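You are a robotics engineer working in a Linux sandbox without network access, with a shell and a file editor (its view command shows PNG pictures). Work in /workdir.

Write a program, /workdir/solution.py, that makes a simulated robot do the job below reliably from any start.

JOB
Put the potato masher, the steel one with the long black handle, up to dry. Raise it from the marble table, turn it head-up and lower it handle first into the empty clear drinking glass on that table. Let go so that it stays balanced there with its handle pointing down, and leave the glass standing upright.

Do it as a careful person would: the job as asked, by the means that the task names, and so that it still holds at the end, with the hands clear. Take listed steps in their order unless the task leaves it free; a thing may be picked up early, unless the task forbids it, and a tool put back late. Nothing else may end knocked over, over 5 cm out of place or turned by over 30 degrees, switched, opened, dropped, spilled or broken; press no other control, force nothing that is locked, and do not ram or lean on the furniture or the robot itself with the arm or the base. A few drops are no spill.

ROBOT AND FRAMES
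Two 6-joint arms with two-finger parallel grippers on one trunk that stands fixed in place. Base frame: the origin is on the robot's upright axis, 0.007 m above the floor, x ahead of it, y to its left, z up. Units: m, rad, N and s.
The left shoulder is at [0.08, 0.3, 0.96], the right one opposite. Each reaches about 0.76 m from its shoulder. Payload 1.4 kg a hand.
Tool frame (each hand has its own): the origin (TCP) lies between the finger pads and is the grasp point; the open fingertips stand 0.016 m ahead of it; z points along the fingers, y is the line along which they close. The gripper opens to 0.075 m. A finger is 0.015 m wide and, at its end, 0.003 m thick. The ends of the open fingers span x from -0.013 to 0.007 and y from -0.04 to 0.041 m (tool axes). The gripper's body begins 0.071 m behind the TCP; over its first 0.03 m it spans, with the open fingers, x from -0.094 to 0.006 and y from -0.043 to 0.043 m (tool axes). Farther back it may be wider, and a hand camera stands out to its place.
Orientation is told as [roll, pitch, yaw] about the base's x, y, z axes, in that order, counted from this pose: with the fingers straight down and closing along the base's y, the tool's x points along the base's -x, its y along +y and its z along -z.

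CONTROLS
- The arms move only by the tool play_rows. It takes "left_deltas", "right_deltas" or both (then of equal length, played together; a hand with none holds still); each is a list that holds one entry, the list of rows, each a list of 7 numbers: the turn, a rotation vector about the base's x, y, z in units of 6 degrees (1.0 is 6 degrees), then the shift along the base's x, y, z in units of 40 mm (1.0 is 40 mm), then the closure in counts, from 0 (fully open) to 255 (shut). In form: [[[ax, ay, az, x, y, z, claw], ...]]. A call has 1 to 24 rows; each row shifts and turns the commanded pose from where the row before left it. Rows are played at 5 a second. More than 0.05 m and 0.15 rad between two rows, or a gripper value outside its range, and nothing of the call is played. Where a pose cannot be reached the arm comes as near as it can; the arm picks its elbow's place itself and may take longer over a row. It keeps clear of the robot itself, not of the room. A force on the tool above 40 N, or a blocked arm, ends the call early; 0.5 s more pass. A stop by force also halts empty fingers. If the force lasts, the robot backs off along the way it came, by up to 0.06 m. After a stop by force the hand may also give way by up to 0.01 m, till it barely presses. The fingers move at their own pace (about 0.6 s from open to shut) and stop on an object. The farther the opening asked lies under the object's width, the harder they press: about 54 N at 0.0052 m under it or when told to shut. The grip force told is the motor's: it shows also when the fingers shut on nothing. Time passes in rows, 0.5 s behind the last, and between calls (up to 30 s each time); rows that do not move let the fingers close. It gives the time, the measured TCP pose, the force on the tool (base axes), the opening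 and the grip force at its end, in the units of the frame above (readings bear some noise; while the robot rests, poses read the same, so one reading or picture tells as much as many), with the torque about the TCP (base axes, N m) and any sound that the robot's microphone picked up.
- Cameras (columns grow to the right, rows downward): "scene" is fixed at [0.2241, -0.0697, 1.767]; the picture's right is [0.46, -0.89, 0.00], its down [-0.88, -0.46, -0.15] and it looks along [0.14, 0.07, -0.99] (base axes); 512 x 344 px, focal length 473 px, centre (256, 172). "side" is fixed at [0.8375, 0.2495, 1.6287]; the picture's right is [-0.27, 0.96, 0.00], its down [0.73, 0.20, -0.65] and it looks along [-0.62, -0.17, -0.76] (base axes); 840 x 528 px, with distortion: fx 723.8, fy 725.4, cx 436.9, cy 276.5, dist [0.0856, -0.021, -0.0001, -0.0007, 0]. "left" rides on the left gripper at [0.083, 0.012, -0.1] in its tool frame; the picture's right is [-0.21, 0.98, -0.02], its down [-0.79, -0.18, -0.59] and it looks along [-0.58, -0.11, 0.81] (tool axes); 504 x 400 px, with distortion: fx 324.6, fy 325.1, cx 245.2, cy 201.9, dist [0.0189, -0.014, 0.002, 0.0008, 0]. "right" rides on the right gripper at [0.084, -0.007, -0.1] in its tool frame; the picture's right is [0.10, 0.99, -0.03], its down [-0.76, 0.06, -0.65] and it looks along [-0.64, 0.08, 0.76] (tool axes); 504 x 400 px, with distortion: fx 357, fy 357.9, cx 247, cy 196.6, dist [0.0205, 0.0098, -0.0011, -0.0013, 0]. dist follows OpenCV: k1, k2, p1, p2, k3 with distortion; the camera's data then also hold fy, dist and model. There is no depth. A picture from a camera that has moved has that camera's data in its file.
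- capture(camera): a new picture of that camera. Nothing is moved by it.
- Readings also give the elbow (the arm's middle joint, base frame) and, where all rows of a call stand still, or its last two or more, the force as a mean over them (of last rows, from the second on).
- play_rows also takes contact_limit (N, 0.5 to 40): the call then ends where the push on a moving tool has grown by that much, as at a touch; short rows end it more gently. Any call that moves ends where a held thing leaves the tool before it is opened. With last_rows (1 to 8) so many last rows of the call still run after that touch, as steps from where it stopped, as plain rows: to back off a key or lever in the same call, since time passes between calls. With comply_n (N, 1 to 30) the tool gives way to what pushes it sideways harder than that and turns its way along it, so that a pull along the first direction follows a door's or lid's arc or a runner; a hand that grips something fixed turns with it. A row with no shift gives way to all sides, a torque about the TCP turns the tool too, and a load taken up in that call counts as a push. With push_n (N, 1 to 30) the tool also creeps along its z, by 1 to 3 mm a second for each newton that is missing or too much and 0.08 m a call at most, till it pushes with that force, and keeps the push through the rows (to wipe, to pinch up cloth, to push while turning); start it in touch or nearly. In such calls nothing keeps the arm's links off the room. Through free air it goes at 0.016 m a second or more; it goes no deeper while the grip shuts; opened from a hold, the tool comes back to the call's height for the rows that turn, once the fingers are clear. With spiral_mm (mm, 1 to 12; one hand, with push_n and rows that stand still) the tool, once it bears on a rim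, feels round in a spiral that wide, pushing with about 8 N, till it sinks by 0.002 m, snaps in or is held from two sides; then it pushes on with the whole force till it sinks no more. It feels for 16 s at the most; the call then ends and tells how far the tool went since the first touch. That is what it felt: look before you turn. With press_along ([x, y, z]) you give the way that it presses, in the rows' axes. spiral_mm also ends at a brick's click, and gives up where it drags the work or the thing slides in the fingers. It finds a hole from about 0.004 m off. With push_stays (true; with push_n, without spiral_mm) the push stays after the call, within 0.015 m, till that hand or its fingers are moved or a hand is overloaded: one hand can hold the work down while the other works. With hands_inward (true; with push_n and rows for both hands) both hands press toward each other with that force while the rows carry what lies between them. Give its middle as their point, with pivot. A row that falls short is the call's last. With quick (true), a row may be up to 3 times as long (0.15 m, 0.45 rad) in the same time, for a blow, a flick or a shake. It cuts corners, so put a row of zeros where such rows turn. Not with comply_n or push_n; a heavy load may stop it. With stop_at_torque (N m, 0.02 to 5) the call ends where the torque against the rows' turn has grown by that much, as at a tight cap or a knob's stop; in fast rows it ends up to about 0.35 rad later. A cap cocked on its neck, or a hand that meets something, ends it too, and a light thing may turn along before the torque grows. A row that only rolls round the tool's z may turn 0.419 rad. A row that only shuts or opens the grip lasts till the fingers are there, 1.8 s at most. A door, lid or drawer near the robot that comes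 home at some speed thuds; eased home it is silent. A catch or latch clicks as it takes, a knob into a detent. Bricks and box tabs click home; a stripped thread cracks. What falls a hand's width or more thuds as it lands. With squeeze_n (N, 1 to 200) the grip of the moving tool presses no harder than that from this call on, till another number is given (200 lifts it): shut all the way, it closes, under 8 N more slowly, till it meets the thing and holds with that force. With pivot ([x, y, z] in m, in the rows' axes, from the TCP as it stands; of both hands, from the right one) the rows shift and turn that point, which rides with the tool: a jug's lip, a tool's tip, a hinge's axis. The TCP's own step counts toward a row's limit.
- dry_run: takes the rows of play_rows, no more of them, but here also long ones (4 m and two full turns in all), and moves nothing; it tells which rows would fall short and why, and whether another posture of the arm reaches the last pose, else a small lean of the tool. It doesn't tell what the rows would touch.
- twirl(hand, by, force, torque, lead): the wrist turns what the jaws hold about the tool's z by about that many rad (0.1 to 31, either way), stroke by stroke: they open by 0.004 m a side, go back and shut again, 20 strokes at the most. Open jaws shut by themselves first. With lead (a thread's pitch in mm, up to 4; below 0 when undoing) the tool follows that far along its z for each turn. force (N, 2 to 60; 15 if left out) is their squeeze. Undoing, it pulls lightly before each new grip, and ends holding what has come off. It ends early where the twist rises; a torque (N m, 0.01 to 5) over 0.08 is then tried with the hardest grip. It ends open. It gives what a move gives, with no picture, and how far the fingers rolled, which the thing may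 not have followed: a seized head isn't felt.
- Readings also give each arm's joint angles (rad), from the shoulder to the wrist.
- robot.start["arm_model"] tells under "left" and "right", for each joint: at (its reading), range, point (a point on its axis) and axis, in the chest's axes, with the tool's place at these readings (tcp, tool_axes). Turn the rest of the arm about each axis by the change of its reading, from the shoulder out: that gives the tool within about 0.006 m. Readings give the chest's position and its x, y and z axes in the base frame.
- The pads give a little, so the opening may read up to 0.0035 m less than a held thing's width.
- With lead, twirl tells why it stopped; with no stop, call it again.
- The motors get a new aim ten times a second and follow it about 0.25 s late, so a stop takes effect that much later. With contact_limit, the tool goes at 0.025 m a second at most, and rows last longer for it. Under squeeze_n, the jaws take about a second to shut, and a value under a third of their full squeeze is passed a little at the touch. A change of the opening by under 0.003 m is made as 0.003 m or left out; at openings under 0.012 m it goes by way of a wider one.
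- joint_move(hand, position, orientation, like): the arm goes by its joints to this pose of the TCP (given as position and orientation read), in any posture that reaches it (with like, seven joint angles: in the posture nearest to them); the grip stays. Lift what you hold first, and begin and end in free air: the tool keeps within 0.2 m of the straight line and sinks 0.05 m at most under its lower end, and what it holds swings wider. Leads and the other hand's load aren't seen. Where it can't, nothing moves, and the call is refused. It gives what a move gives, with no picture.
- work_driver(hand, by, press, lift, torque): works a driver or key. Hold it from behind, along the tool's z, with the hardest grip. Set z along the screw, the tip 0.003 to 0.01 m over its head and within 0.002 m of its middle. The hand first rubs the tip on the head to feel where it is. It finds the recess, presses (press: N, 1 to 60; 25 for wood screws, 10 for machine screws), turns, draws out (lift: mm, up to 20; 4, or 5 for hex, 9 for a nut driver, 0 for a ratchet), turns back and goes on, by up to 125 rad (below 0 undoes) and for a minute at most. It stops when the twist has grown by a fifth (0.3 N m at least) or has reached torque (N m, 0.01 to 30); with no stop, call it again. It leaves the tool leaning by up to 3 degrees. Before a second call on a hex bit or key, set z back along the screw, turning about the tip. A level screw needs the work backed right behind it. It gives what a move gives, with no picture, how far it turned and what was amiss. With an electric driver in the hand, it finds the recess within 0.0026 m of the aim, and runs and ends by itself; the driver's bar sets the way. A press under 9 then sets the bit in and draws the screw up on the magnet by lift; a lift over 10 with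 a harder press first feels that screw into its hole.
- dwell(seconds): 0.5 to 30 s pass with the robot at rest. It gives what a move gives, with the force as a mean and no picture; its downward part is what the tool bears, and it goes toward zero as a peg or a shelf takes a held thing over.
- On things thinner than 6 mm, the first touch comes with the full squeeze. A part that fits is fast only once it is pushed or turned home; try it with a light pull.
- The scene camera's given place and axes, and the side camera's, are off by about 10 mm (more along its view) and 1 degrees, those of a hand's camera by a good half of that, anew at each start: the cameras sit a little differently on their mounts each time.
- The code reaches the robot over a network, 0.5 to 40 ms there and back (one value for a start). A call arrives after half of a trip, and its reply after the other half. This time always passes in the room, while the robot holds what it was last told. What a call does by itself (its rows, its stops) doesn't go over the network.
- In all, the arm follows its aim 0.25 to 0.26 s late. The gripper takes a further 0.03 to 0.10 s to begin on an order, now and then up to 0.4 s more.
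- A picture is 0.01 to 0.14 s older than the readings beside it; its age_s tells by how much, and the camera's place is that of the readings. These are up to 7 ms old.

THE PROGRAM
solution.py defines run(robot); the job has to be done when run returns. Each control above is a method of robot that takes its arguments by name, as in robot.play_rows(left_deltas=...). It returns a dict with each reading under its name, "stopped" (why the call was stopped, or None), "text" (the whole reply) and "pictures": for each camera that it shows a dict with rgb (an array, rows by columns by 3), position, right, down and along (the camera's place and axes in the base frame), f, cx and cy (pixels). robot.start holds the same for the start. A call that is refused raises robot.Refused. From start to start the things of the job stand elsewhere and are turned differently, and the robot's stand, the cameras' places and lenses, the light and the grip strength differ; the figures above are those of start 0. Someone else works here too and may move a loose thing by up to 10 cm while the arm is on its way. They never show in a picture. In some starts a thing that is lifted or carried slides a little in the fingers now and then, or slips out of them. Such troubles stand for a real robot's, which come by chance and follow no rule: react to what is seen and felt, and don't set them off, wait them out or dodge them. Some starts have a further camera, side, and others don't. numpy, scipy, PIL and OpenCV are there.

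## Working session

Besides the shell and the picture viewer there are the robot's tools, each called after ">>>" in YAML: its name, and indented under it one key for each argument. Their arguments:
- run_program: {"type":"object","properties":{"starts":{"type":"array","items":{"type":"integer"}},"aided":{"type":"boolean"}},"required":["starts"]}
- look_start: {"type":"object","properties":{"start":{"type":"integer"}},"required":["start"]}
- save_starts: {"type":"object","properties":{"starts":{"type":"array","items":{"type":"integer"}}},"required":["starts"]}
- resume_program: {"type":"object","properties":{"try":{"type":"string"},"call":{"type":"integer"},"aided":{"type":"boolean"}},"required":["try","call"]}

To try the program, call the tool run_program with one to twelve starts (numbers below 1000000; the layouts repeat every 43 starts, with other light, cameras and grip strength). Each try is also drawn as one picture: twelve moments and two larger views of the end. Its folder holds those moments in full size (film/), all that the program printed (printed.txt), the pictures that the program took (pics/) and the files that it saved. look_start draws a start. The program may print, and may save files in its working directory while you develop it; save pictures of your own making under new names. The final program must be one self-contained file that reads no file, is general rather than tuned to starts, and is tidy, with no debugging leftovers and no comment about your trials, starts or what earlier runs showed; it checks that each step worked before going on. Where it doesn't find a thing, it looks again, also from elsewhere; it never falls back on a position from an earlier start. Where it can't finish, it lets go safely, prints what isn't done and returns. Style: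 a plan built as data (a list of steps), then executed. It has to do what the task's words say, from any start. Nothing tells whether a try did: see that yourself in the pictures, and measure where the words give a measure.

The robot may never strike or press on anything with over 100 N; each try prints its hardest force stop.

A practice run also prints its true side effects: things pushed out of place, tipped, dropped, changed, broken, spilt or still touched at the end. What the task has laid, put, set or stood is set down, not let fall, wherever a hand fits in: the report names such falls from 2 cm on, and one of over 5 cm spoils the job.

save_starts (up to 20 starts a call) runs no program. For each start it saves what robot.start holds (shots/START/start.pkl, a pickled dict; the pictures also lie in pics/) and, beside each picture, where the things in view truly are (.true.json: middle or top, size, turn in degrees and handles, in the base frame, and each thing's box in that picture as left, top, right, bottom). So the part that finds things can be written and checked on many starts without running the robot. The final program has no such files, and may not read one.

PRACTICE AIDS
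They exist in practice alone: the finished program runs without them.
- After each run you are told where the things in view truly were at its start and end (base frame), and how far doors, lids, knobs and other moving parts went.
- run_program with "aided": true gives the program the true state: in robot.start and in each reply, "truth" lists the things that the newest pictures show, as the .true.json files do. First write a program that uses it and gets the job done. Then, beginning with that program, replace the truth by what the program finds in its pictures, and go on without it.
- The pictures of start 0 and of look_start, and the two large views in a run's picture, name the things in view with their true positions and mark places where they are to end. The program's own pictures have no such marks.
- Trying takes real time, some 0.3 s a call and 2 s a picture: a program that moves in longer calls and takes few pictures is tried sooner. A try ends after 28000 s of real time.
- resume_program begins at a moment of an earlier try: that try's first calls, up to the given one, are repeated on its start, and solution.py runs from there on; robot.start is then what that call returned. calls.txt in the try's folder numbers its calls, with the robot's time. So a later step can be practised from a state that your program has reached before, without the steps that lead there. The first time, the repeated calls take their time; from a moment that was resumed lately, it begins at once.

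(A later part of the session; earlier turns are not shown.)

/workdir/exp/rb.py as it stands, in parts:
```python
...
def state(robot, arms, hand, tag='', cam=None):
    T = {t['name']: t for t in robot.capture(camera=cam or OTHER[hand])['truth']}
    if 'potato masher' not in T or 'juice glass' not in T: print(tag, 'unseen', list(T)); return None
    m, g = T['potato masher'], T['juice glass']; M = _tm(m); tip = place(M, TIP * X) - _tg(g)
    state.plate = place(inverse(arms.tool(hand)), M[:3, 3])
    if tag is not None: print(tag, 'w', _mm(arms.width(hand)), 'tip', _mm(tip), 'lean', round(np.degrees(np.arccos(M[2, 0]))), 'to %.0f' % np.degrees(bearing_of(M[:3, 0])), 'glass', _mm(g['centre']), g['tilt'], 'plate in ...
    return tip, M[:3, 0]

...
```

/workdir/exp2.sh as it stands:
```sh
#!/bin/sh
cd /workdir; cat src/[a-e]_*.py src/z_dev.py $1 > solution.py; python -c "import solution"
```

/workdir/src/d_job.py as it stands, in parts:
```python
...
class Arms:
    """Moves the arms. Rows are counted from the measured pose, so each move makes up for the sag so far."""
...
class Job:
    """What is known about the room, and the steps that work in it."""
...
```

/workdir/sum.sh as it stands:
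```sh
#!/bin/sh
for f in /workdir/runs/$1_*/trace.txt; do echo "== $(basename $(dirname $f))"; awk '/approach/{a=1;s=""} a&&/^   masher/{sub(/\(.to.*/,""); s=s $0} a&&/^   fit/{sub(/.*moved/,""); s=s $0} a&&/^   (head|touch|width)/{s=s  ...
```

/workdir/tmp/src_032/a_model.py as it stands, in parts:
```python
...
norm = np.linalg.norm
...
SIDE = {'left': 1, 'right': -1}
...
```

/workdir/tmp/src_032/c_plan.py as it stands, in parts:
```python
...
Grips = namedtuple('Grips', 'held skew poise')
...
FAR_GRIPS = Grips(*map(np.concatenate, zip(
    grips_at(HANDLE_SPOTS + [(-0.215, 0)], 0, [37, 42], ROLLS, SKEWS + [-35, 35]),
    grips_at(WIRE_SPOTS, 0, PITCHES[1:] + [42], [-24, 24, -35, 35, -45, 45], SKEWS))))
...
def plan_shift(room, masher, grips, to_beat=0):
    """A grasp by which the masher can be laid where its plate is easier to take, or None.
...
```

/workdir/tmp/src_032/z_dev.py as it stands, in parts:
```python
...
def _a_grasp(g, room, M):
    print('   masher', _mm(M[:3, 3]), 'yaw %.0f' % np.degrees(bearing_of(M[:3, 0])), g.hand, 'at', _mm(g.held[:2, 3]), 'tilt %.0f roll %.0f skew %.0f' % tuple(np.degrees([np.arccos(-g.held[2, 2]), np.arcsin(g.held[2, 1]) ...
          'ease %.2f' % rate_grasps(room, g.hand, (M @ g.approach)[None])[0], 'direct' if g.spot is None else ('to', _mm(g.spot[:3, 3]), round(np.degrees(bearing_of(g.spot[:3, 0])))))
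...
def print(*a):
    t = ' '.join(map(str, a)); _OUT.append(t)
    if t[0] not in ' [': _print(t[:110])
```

```bash
cd /workdir && cat > exp/faults.py <<'EOF'
_plain = _run
def _run(robot):
    g = [t for t in robot.start['truth'] if t['name'] == 'juice glass'][0]['centre']
    table = {(0.416, -0.058): 'drop:upend', (0.539, -0.138): 'drop:centre', (0.629, -0.173): 'drop:seat', (0.582, -0.201): 'glass', (0.571, -0.057): 'blind', (0.563, 0.031): 'far', (0.637, 0.031): 'far', (0.499, -0.031): 'glass2', (0.6, -0.05): 'blindglass'}
    mode = table[min(table, key=lambda k: norm(np.array(k) - g[:2]))]; print('MODE', mode)
    G = globals(); state = dict(done=False, n=0)
    if mode.startswith('drop'):
        play = Arms.play
        def p(self, hand, steps):
            if robot.tag == mode[5:] and not state['done'] and self.claw[hand] == 255:
                state['n'] += 1
                if state['n'] == (1 if mode == 'drop:upend' else 2):
                    state['done'] = True; k = min(len(steps), 12)
                    play(self, hand, steps[:k]); self.claw[hand] = 200; play(self, hand, np.zeros((3, 6))); self.claw[hand] = 255; play(self, hand, np.zeros((3, 6)))
                    return 'the held thing left the tool'
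            return play(self, hand, steps)
        Arms.play = p
    if mode.startswith('glass'):
        ps = Job.plan_stations
        def q(self):
            if not state['done']: state['done'] = True; self.room.glass = self.room.glass + ([-.05, .08, 0] if mode == 'glass' else [.07, -.06, 0])
            ps(self)
        Job.plan_stations = q
    if mode == 'blind':
        f = G['find_lying_masher']; G['find_lying_masher'] = lambda v, *a: f(v, *a) if v.name in SIDE else (None, 0.)
    if mode == 'blindglass':
        f = G['find_glasses']; G['find_glasses'] = lambda v, *a: f(v, *a) if v.name in SIDE else []
    if mode == 'far':
        f = G['plan_grasp']
        def pg(room, m):
            if state['n'] >= 1: return f(room, m)
            state['n'] += 1
            k = np.abs(FAR_GRIPS.held[:, 2, 1]) > 0.5 if g[0] > .6 else FAR_GRIPS.held[:, 0, 3] < -.21
            r = plan_shift(room, m, Grips(*(v[k] for v in FAR_GRIPS))); _a_grasp(r, room, m); return r
        G['plan_grasp'] = pg
    _plain(robot)
EOF
./exp2.sh exp/faults.py
```

```text
(no output)
```

>>> run_program:
  starts: [43,44,47,48,50,26,56,15,10]
  aided: true

```text
start 43: the program ran to its end; ended at 292 s after 232 calls; force stops 0; side effects: none; picture: runs/035_start43/film.png
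truly, at the start (base frame, m): potato masher middle [0.409, 0.219, 0.765], turned -93.0 degrees; juice glass middle [0.416, -0.058, 0.805], turned -179.0 degrees; ladle middle [0.398, 0.489, 0.796], turned -162.0 degrees; paper napkin middle [0.111, 0.6, 0.753], its own corners [[0.097, 0.712, 0.754], [-0.001, 0.586, 0.753], [0.125, 0.488, 0.753], [0.223, 0.614, 0.753]], 100% lying open
truly, at the end (base frame, m): potato masher middle [0.389, -0.068, 0.881], turned -170.0 degrees; juice glass middle [0.417, -0.058, 0.805], turned -179.0 degrees; ladle middle [0.398, 0.489, 0.796], turned -162.0 degrees; paper napkin middle [0.111, 0.6, 0.753], its own corners [[0.097, 0.712, 0.754], [-0.001, 0.586, 0.753], [0.125, 0.488, 0.753], [0.223, 0.614, 0.753]], 100% lying open; wiping cloth middle [0.276, 0.733, 0.753], its own corners [[0.244, 0.854, 0.756], [0.153, 0.739, 0.754], [0.306, 0.616, 0.754], [0.398, 0.732, 0.754]], 100% lying open; banknote middle [-0.021, 0.661, 0.753], its own corners [[-0.102, 0.682, 0.753], [0.012, 0.584, 0.753], [0.06, 0.64, 0.753], [-0.054, 0.738, 0.753]], 100% lying open; banknote middle [0.037, 0.729, 0.753], its own corners [[-0.045, 0.744, 0.753], [0.075, 0.655, 0.753], [0.12, 0.714, 0.753], [-0.001, 0.804, 0.753]], 100% lying open; banknote checker lamp switch middle [0.204, 0.923, 0.914], turned to 0.0 degrees (shut 0.0, open 90.0)
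truly, parts that move: banknote checker lamp switch turns from 0 (shut) to 90 (open) degrees: 0 at the start, 0 to 0 on the way, 0 at the end
MODE drop:upend
Could not bring a hand over the masher: the masher is not where it was.
Could not turn it head-up: the masher slipped from the fingers.
Done: the masher stands handle down in the glass.

start 44: the program ran to its end; ended at 235 s after 170 calls; force stops 0; side effects: none; picture: runs/035_start44/film.png
truly, at the start (base frame, m): potato masher middle [0.435, 0.141, 0.77], turned -125.0 degrees; juice glass middle [0.539, -0.138, 0.81], turned 8.0 degrees; ladle middle [0.475, 0.433, 0.801], turned -141.0 degrees; paper napkin middle [0.148, 0.49, 0.758], its own corners [[0.128, 0.602, 0.759], [0.037, 0.471, 0.758], [0.168, 0.379, 0.758], [0.259, 0.51, 0.758]], 100% lying open; wiping cloth middle [0.306, 0.63, 0.759], its own corners [[0.269, 0.751, 0.761], [0.183, 0.631, 0.759], [0.342, 0.515, 0.759], [0.429, 0.636, 0.759]], 100% lying open
truly, at the end (base frame, m): potato masher middle [0.512, -0.15, 0.886], turned -159.0 degrees; juice glass middle [0.54, -0.138, 0.81], turned 8.0 degrees; paper napkin middle [0.148, 0.49, 0.758], its own corners [[0.128, 0.602, 0.759], [0.037, 0.471, 0.758], [0.168, 0.379, 0.758], [0.259, 0.51, 0.758]], 100% lying open; wiping cloth middle [0.306, 0.63, 0.759], its own corners [[0.269, 0.751, 0.761], [0.183, 0.631, 0.759], [0.342, 0.515, 0.759], [0.429, 0.636, 0.759]], 100% lying open; banknote middle [0.069, 0.616, 0.758], its own corners [[-0.014, 0.627, 0.758], [0.11, 0.543, 0.758], [0.151, 0.604, 0.758], [0.027, 0.688, 0.759]], 100% lying open; banknote middle [0.013, 0.545, 0.758], its own corners [[-0.069, 0.562, 0.758], [0.049, 0.47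, 0.758], [0.095, 0.528, 0.758], [-0.023, 0.62, 0.758]], 100% lying open; ladle middle [0.475, 0.433, 0.801], turned -141.0 degrees; banknote checker middle [0.153, 0.837, 0.833], turned -38.0 degrees; baklava piece middle [-0.083, 0.71, 0.775], turned -126.0 degrees; baklava piece middle [-0.129, 0.652, 0.775], turned -128.0 degrees
MODE drop:centre
Could not centre its handle over the glass: the held thing left the tool.
Done: the masher stands handle down in the glass.

start 47: the program ran to its end; ended at 198 s after 153 calls; force stops 0; side effects: none; picture: runs/035_start47/film.png
truly, at the start (base frame, m): potato masher middle [0.439, 0.064, 0.767], turned -134.0 degrees; juice glass middle [0.629, -0.173, 0.808], turned 44.0 degrees; ladle middle [0.464, 0.406, 0.799], turned 176.0 degrees
truly, at the end (base frame, m): potato masher middle [0.648, -0.196, 0.883], turned -59.0 degrees; juice glass middle [0.628, -0.172, 0.808], turned 44.0 degrees; ladle middle [0.464, 0.406, 0.799], turned 176.0 degrees; paper napkin middle [0.053, 0.59, 0.755], its own corners [[0.038, 0.703, 0.756], [-0.06, 0.575, 0.755], [0.067, 0.478, 0.755], [0.165, 0.605, 0.755]], 100% lying open; wiping cloth middle [0.217, 0.724, 0.756], its own corners [[0.185, 0.845, 0.758], [0.094, 0.729, 0.756], [0.248, 0.607, 0.756], [0.339, 0.724, 0.756]], 100% lying open; banknote middle [-0.022, 0.719, 0.755], its own corners [[-0.104, 0.734, 0.755], [0.017, 0.645, 0.755], [0.061, 0.704, 0.755], [-0.06, 0.794, 0.756]], 100% lying open; banknote middle [-0.08, 0.651, 0.755], its own corners [[-0.161, 0.671, 0.755], [-0.047, 0.574, 0.755], [0.001, 0.63, 0.755], [-0.113, 0.728, 0.755]], 100% lying open; banknote checker lamp switch middle [0.144, 0.913, 0.916],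 turned to 0.0 degrees (shut 0.0, open 90.0)
truly, parts that move: banknote checker lamp switch turns from 0 (shut) to 90 (open) degrees: 0 at the start, 0 to 0 on the way, 0 at the end
MODE drop:seat
Could not set it on the floor of the glass: the held thing left the tool.
Done: the masher stands handle down in the glass.

start 48: the program ran to its end; ended at 218 s after 174 calls; force stops 0; side effects: none; picture: runs/035_start48/film.png
truly, at the start (base frame, m): potato masher middle [0.468, -0.026, 0.762], turned -107.0 degrees; juice glass middle [0.582, -0.201, 0.803], turned 80.0 degrees; ladle middle [0.556, 0.302, 0.794], turned -159.0 degrees; paper napkin middle [0.177, 0.532, 0.75], its own corners [[0.174, 0.645, 0.751], [0.064, 0.529, 0.75], [0.181, 0.419, 0.75], [0.29, 0.536, 0.75]], 100% lying open; wiping cloth middle [0.354, 0.648, 0.751], its own corners [[0.335, 0.772, 0.753], [0.232, 0.666, 0.751], [0.373, 0.529, 0.751], [0.476, 0.636, 0.751]], 100% lying open
truly, at the end (base frame, m): potato masher middle [0.607, -0.219, 0.878], turned -39.0 degrees; juice glass middle [0.582, -0.201, 0.803], turned 80.0 degrees; paper napkin middle [0.177, 0.532, 0.75], its own corners [[0.174, 0.645, 0.751], [0.064, 0.529, 0.75], [0.181, 0.419, 0.75], [0.29, 0.536, 0.75]], 100% lying open; banknote middle [0.117, 0.668, 0.75], its own corners [[0.036, 0.691, 0.75], [0.147, 0.59, 0.75], [0.197, 0.645, 0.75], [0.086, 0.746, 0.751]], 100% lying open; wiping cloth middle [0.354, 0.648, 0.751], its own corners [[0.335, 0.772, 0.753], [0.232, 0.666, 0.751], [0.373, 0.529, 0.751], [0.476, 0.636, 0.751]], 100% lying open; ladle middle [0.556, 0.302, 0.794], turned -159.0 degrees
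MODE glass
Could not bring a hand over the masher: the masher is not where it was.
Done: the masher stands handle down in the glass.

start 50: the program ran to its end; ended at 164 s after 132 calls; force stops 0; side effects: none; picture: runs/035_start50/film.png
truly, at the start (base frame, m): potato masher middle [0.333, 0.179, 0.766], turned -100.0 degrees; juice glass middle [0.571, -0.057, 0.807], turned 23.0 degrees; ladle middle [0.457, 0.518, 0.798], turned -116.0 degrees; paper napkin middle [0.15, 0.61, 0.755], its own corners [[0.132, 0.721, 0.755], [0.038, 0.592, 0.755], [0.168, 0.498, 0.755], [0.262, 0.628, 0.755]], 100% lying open
truly, at the end (base frame, m): potato masher middle [0.546, -0.063, 0.883], turned -167.0 degrees; juice glass middle [0.575, -0.057, 0.807], turned 21.0 degrees; paper napkin middle [0.15, 0.61, 0.755], its own corners [[0.132, 0.721, 0.755], [0.038, 0.592, 0.755], [0.168, 0.498, 0.755], [0.262, 0.628, 0.755]], 100% lying open; ladle middle [0.457, 0.518, 0.798], turned -116.0 degrees; banknote middle [0.016, 0.666, 0.755], its own corners [[-0.066, 0.685, 0.755], [0.051, 0.591, 0.755], [0.097, 0.648, 0.755], [-0.019, 0.742, 0.755]], 100% lying open; wiping cloth middle [0.31, 0.748, 0.755], its own corners [[0.275, 0.868, 0.758], [0.187, 0.75, 0.755], [0.345, 0.632, 0.756], [0.433, 0.751, 0.755]], 100% lying open; banknote middle [0.072, 0.736, 0.755], its own corners [[-0.01, 0.749, 0.755], [0.113, 0.663, 0.755], [0.155, 0.724, 0.755], [0.032, 0.81, 0.755]], 100% lying open
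MODE blind
Could not bring a hand over the masher: the masher is not where it was.
Done: the masher stands handle down in the glass.

start 26: the program ran to its end; ended at 279 s after 227 calls; force stops 0; side effects: none; picture: runs/035_start26/film.png
truly, at the start (base frame, m): potato masher middle [0.752, 0.202, 0.771], turned -1.0 degrees; juice glass middle [0.563, 0.031, 0.811], turned 105.0 degrees; ladle middle [0.458, 0.443, 0.802], turned -106.0 degrees; paper napkin middle [0.088, 0.525, 0.759], its own corners [[0.071, 0.637, 0.759], [-0.024, 0.507, 0.759], [0.106, 0.413, 0.759], [0.2, 0.543, 0.759]], 100% lying open; wiping cloth middle [0.249, 0.662, 0.759], its own corners [[0.214, 0.783, 0.762], [0.126, 0.665, 0.759], [0.283, 0.547, 0.76], [0.371, 0.665, 0.759]], 100% lying open
truly, at the end (base frame, m): potato masher middle [0.588, 0.047, 0.886], turned 33.0 degrees; juice glass middle [0.563, 0.031, 0.811], turned 105.0 degrees; paper napkin middle [0.088, 0.525, 0.759], its own corners [[0.071, 0.637, 0.759], [-0.024, 0.507, 0.759], [0.106, 0.413, 0.759], [0.2, 0.543, 0.759]], 100% lying open; wiping cloth middle [0.249, 0.662, 0.759], its own corners [[0.214, 0.783, 0.762], [0.126, 0.665, 0.759], [0.283, 0.547, 0.76], [0.371, 0.665, 0.759]], 100% lying open; ladle middle [0.458, 0.443, 0.802], turned -106.0 degrees; banknote middle [0.011, 0.652, 0.759], its own corners [[-0.072, 0.665, 0.759], [0.051, 0.579, 0.759], [0.094, 0.639, 0.759], [-0.029, 0.725, 0.759]], 100% lying open; banknote middle [-0.046, 0.582, 0.759], its own corners [[-0.127, 0.6, 0.759], [-0.011, 0.506, 0.759], [0.036, 0.564, 0.759], [-0.081, 0.658, 0.759]], 100% lying open; banknote checker lamp switch middle [0.172, 0.85, 0.92], turned to 0.0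 degrees (shut 0.0, open 90.0)
truly, parts that move: banknote checker lamp switch turns from 0 (shut) to 90 (open) degrees: 0 at the start, 0 to 0 on the way, 0 at the end
MODE far
Could not bring a hand over the masher: the masher is not where it was.
Done: the masher stands handle down in the glass.

start 56: the program ran to its end; ended at 286 s after 218 calls; force stops 0; side effects: none; picture: runs/035_start56/film.png
truly, at the start (base frame, m): potato masher middle [0.653, 0.264, 0.776], turned 72.0 degrees; juice glass middle [0.637, 0.031, 0.817], turned -43.0 degrees; ladle middle [0.501, 0.451, 0.808], turned -114.0 degrees; paper napkin middle [0.151, 0.546, 0.765], its own corners [[0.142, 0.659, 0.765], [0.038, 0.537, 0.765], [0.16, 0.433, 0.765], [0.264, 0.555, 0.765]], 100% lying open; wiping cloth middle [0.322, 0.671, 0.765], its own corners [[0.296, 0.794, 0.768], [0.199, 0.682, 0.765], [0.347, 0.553, 0.766], [0.444, 0.664, 0.765]], 100% lying open
truly, at the end (base frame, m): potato masher middle [0.659, 0.052, 0.892], turned 53.0 degrees; juice glass middle [0.637, 0.031, 0.817], turned -44.0 degrees; paper napkin middle [0.151, 0.546, 0.765], its own corners [[0.142, 0.659, 0.765], [0.038, 0.537, 0.765], [0.16, 0.433, 0.765], [0.264, 0.555, 0.765]], 100% lying open; wiping cloth middle [0.322, 0.671, 0.765], its own corners [[0.296, 0.794, 0.768], [0.199, 0.682, 0.765], [0.347, 0.553, 0.766], [0.444, 0.664, 0.765]], 100% lying open; banknote middle [0.022, 0.613, 0.765], its own corners [[-0.058, 0.638, 0.764], [0.051, 0.535, 0.764], [0.102, 0.588, 0.765], [-0.007, 0.691, 0.764]], 100% lying open; banknote middle [0.083, 0.678, 0.765], its own corners [[0.002, 0.697, 0.764], [0.118, 0.602, 0.764], [0.165, 0.659, 0.765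], [0.049, 0.755, 0.765]], 100% lying open; ladle middle [0.501, 0.451, 0.808], turned -114.0 degrees; banknote checker lamp switch middle [0.259, 0.864, 0.925], turned to 0.0 degrees (shut 0.0, open 90.0)
truly, parts that move: banknote checker lamp switch turns from 0 (shut) to 90 (open) degrees: 0 at the start, 0 to 0 on the way, 0 at the end
MODE far
Could not take the masher and raise it: the arm fell short.
Could not bring a hand over the masher: the masher is not where it was.
Done: the masher stands handle down in the glass.

start 15: the program ran to its end; ended at 165 s after 124 calls; force stops 0; side effects: none; picture: runs/035_start15/film.png
truly, at the start (base frame, m): potato masher middle [0.482, 0.162, 0.771], turned -157.0 degrees; juice glass middle [0.499, -0.031, 0.812], turned -31.0 degrees; ladle middle [0.46, 0.466, 0.803], turned 177.0 degrees; paper napkin middle [0.139, 0.537, 0.76], its own corners [[0.129, 0.65, 0.76], [0.026, 0.528, 0.76], [0.149, 0.425, 0.759], [0.252, 0.547, 0.759]], 100% lying open; wiping cloth middle [0.309, 0.663, 0.76], its own corners [[0.283, 0.786, 0.762], [0.186, 0.674, 0.76], [0.335, 0.546, 0.76], [0.431, 0.658, 0.76]], 100% lying open
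truly, at the end (base frame, m): potato masher middle [0.479, -0.047, 0.887], turned -148.0 degrees; juice glass middle [0.503, -0.029, 0.812], turned -33.0 degrees; paper napkin middle [0.139, 0.537, 0.76], its own corners [[0.129, 0.65, 0.76], [0.026, 0.528, 0.76], [0.149, 0.425, 0.759], [0.252, 0.547, 0.759]], 100% lying open; ladle middle [0.46, 0.466, 0.803], turned 177.0 degrees; wiping cloth middle [0.309, 0.663, 0.76], its own corners [[0.283, 0.786, 0.762], [0.186, 0.674, 0.76], [0.335, 0.546, 0.76], [0.431, 0.658, 0.76]], 100% lying open; banknote middle [0.01, 0.604, 0.76], its own corners [[-0.071, 0.628, 0.759], [0.039, 0.526, 0.759], [0.09, 0.58, 0.76], [-0.02, 0.682, 0.759]], 100% lying open; banknote middle [0.071, 0.67, 0.76], its own corners [[-0.011, 0.688, 0.759], [0.106, 0.594, 0.759], [0.152, 0.651, 0.759], [0.036, 0.745, 0.76]], 100% lying open
MODE glass2
Could not bring a hand over the masher: the masher is not where it was.
Done: the masher stands handle down in the glass.

start 10: the program ran to its end; ended at 172 s after 127 calls; force stops 0; side effects: none; picture: runs/035_start10/film.png
truly, at the start (base frame, m): potato masher middle [0.453, 0.088, 0.766], turned -101.0 degrees; juice glass middle [0.6, -0.05, 0.807], turned -27.0 degrees; ladle middle [0.507, 0.391, 0.798], turned -143.0 degrees; paper napkin middle [0.081, 0.554, 0.755], its own corners [[0.069, 0.667, 0.755], [-0.031, 0.542, 0.755], [0.093, 0.442, 0.754], [0.194, 0.566, 0.754]], 100% lying open; wiping cloth middle [0.249, 0.684, 0.755], its own corners [[0.22, 0.806, 0.757], [0.126, 0.692, 0.755], [0.277, 0.566, 0.755], [0.371, 0.681, 0.755]], 100% lying open
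truly, at the end (base frame, m): potato masher middle [0.621, -0.07, 0.882], turned -53.0 degrees; juice glass middle [0.599, -0.048, 0.807], turned -27.0 degrees; paper napkin middle [0.081, 0.554, 0.755], its own corners [[0.069, 0.667, 0.755], [-0.031, 0.542, 0.755], [0.093, 0.442, 0.754], [0.194, 0.566, 0.754]], 100% lying open; wiping cloth middle [0.249, 0.684, 0.755], its own corners [[0.22, 0.806, 0.757], [0.126, 0.692, 0.755], [0.277, 0.566, 0.755], [0.371, 0.681, 0.755]], 100% lying open; ladle middle [0.507, 0.391, 0.798], turned -143.0 degrees; banknote middle [0.01, 0.685, 0.755], its own corners [[-0.072, 0.702, 0.754], [0.047, 0.61, 0.754], [0.092, 0.668, 0.754], [-0.026, 0.76, 0.755]], 100% lying open; banknote middle [-0.05, 0.618, 0.755], its own corners [[-0.13, 0.64, 0.754], [-0.019, 0.54, 0.754], [0.031, 0.595, 0.755], [-0.081, 0.695, 0.754]], 100% lying open; banknote checker lamp switch middle [0.181, 0.875, 0.915], turned to 0.0 degrees (shut 0.0, open 90.0)
truly, parts that move: banknote checker lamp switch turns from 0 (shut) to 90 (open) degrees: 0 at the start, 0 to 0 on the way, 0 at the end
MODE blindglass
Done: the masher stands handle down in the glass.
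```

```bash
cd /workdir && ./sum.sh 035 | grep -vE "^ (agree|in |standing)"; python tmp/t6.py | grep ^035
```

```text
== 035_start10
 masher [419 -30 781] yaw -101 right at [0 0] tilt 10 roll 0 skew 0 ease 1.00 direct [ 2 -9 -3] head 0.90 [ 4 -1 0] head 0.85 touch -1 width 0.0025 57.7
 over tip [ 12 -25 159] [-0. -1.] ERR [-2 2 1] [-1. -1.] tilt 0
 over tip [ -2 -10 160] [-0. 0.] ERR [ 4 -4 0] [-1. 0.] tilt 0
== 035_start15
 masher [361 109 781] yaw -158 left at [0 0] tilt 0 roll 0 skew 0 ease 1.00 direct [-5 8 8] head 0.94 [ 3 12 2] head 0.23
Could not bring a hand over the masher: the masher is not where it was.
 masher [426 150 783] yaw -156 left at [0 0] tilt 0 roll 0 skew 0 ease 1.00 direct [2 2 3] head 0.89 [ 0 -2 -1] head 0.93 touch -1 width 0.0026 52.9
 over tip [ 73 -55 142] [-0. -1.] ERR [-4 4 -1] [2. 1.] tilt 0
 over tip [ -8 -2 147] [ 1. -1.] ERR [-4 -2 -1] [1. 1.] tilt 0
== 035_start26
 masher [890 196 781] yaw -1 left at [-215 0] tilt 37 roll 0 skew 0 ease 0.95 [-8 4 11] head 0.73 [-9 0 5] head 0.69 touch 1 touch 0 width 0.0175 55.1
 masher [660 296 785] yaw 41 left at [-150 0] tilt 10 roll 0 skew 0 ease 1.00 [ 6 9 -6] head 0.87 [ 10 -11 -1] head 0.56
Could not bring a hand over the masher: the masher is not where it was.
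 masher [704 285 783] yaw 45 left at [-122 0] tilt 23 roll -12 skew 0 ease 0.89 [ 0 -4 2] head 0.82 [ 9 10 -7] head 0.82 touch 4 touch 2 width 0.0178 54.7
 masher [511 223 784] yaw 55 left at [0 0] tilt 0 roll 0 skew 0 ease 0.55 direct [-16 -9 -6] head 0.75 [ 4 -6 -9] head 0.80 touch 1 width 0.0025 54.8
 over tip [ 11 10 152] [-1. -4.] ERR [ 1 -11 4] [2. 1.] tilt 0
 over tip [ 5 8 142] [-0. 0.] ERR [ 5 2 -1] [1. 0.] tilt 0
== 035_start43
 masher [404 85 781] yaw -93 left at [0 0] tilt 0 roll 0 skew 0 ease 1.00 direct [ -1 10 -15] head 0.86 [ 0 11 9] head 0.26
Could not bring a hand over the masher: the masher is not where it was.
 masher [354 45 777] yaw -92 left at [-122 0] tilt 10 roll 0 skew 0 ease 1.00 [ 6 5 -2] head 0.92 [ 1 -11 -7] head 0.90 touch -1 touch -2 width 0.0174 53.6
 masher [375 108 773] yaw -92 left at [0 0] tilt 0 roll 0 skew 0 ease 1.00 direct [-7 -4 0] head 0.94 [ 0 -1 -1] head 0.95 touch 3 width 0.0026 53.6
Could not turn it head-up: the masher slipped from the fingers.
 masher [543 -39 776] yaw -50 left at [-205 0] tilt 10 roll 0 skew 0 ease 0.99 [1 9 4] head 0.82 [ 3 0 -2] head 0.80 touch -2 touch -3 width 0.0174 54.3
 masher [466 87 774] yaw -60 left at [0 0] tilt 0 roll 0 skew 0 ease 1.00 direct [ 3 -5 -6] head 0.78 [-6 -4 0] head 0.95 touch 4 width 0.0026 54.3
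 over tip [ -4 11 147] [-1. -1.] ERR [ 0 -1 2] [2. 2.] tilt 0
== 035_start44
 masher [344 28 781] yaw -126 left at [0 0] tilt 10 roll 0 skew 0 ease 0.99 direct [15 0 -3] head 0.82 [2 1 4] head 0.87 touch 0 width 0.0025 50.9
Could not centre its handle over the glass: the held thing left the tool.
 masher [351 26 782] yaw -126 left at [0 0] tilt 10 roll 0 skew 0 ease 1.00 direct [-4 1 0] head 0.88 [ 4 0 -4] head 0.88 touch 1 width 0.0025 50.9
 over tip [-11 -17 162] [-2. 1.] ERR [-7 -7 4] [2. 1.] tilt 0
 over tip [ 5 -2 157] [-1. 1.] ERR [-3 -3 6] [0. 1.] tilt 0
== 035_start47
 masher [361 -18 781] yaw -135 right at [0 0] tilt 10 roll 0 skew 0 ease 1.00 direct [-6 7 -5] head 0.83 [-2 -4 -3] head 0.83 touch 4 width 0.0027 54.1
 over tip [ -7 12 149] [2. 2.] ERR [-2 4 6] [-0. -0.] tilt 0
 over tip [ -9 -7 146] [1. 0.] ERR [ 5 -5 0] [-0. 0.] tilt 0
Could not set it on the floor of the glass: the held thing left the tool.
 over tip [-24 0 150] [2. 0.] ERR [-4 -1 4] [2. 0.] tilt 0
== 035_start48
 masher [ 424 -153 781] yaw -106 right at [0 0] tilt 10 roll 0 skew 0 ease 0.55 direct [ 6 -5 -12] head 0.82 [ 11 -24 -3] head 0.35
Could not bring a hand over the masher: the masher is not where it was.
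 masher [ 447 -215 778] yaw -107 right at [-122 0] tilt 10 roll 0 skew 0 ease 0.90 [10 11 -7] head 0.61 [ 2 3 -10] head 0.61 touch -1 touch -2 width 0.0173 50.7
 masher [ 377 -138 771] yaw -135 right at [0 0] tilt 0 roll 0 skew 0 ease 1.00 direct [ -3 -12 -11] head 0.89 [ 9 -4 -10] head 0.89 touch 7 width 0.0024 50.5
 over tip [-44 72 151] [ 0. -0.] ERR [-1 1 5] [ 0. -1.] tilt 0
 over tip [ -7 -3 140] [ 1. -1.] ERR [-3 5 5] [ 1. -2.] tilt 0
== 035_start50
 masher [320 34 781] yaw -99 left at [0 0] tilt 10 roll 0 skew 0 ease 0.84 direct [-17 9 -16] head 0.91 [ 9 15 18] head 0.47
Could not bring a hand over the masher: the masher is not where it was.
 masher [377 43 777] yaw -100 left at [0 0] tilt 10 roll 0 skew 0 ease 1.00 direct [-13 9 -17] head 0.89 [ 6 1 -4] head 0.90 touch 5 width 0.0025 51.2
 over tip [-32 15 158] [ 1. -1.] ERR [0 1 5] [-2. -0.] tilt 0
 over tip [ -1 -1 156] [-1. -0.] ERR [-3 -1 1] [ 0. -1.] tilt 0
== 035_start56
 masher [705 380 781] yaw 71 left at [-45 -35] tilt 49 roll -35 skew 0 ease 1.00 [-7 17 -6] head 0.78 [ 8 12 -6] head 0.85 touch 10 touch 1 width 0.0042 55.5
Could not take the masher and raise it: the arm fell short.
 masher [696 387 779] yaw 70 left at [-122 0] tilt 26 roll -24 skew 0 ease 1.00 [-1 0 -1] head 0.83 [ 1 -9 4] head 0.42
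Could not bring a hand over the masher: the masher is not where it was.
 masher [651 420 778] yaw 70 left at [-150 0] tilt 16 roll 12 skew 0 ease 0.90 [ 3 -11 -8] head 0.41 [ 1 4 -4] head 0.42 touch 11 touch 8 width 0.0192 56.1
 masher [541 246 783] yaw 77 left at [0 0] tilt 10 roll 0 skew 0 ease 0.86 direct [-4 -1 -4] head 0.76 [ 6 2 -11] head 0.87 touch 8 width 0.0024 56.3
 over tip [-21 -4 188] [-2. 3.] ERR [ 0 -3 8] [-1. 0.] tilt 0
 over tip [ 2 2 150] [-1. 0.] ERR [ 3 0 -1] [-1. -0.] tilt 0
035_start10 []
035_start15 ['potato@14 approach from [0.482, 0.162] by [69. 39.  0.] yaw 1.0']
035_start26 ['potato@65 approach from [0.554, 0.216] by [ 46. -29.   0.] yaw 5.0']
035_start43 ['potato@14 approach from [0.409, 0.219] by [-44. -46.   0.] yaw 1.0']
035_start44 []
035_start47 []
035_start48 ['potato@13 approach from [0.468, -0.026] by [ 24. -60.   0.] yaw 0.0']
035_start50 ['potato@18 approach from [0.333, 0.179] by [55. 12.  0.] yaw 0.0']
035_start56 ['potato@51 approach from [0.652, 0.263] by [-45.  33.   0.] yaw 0.0']
```

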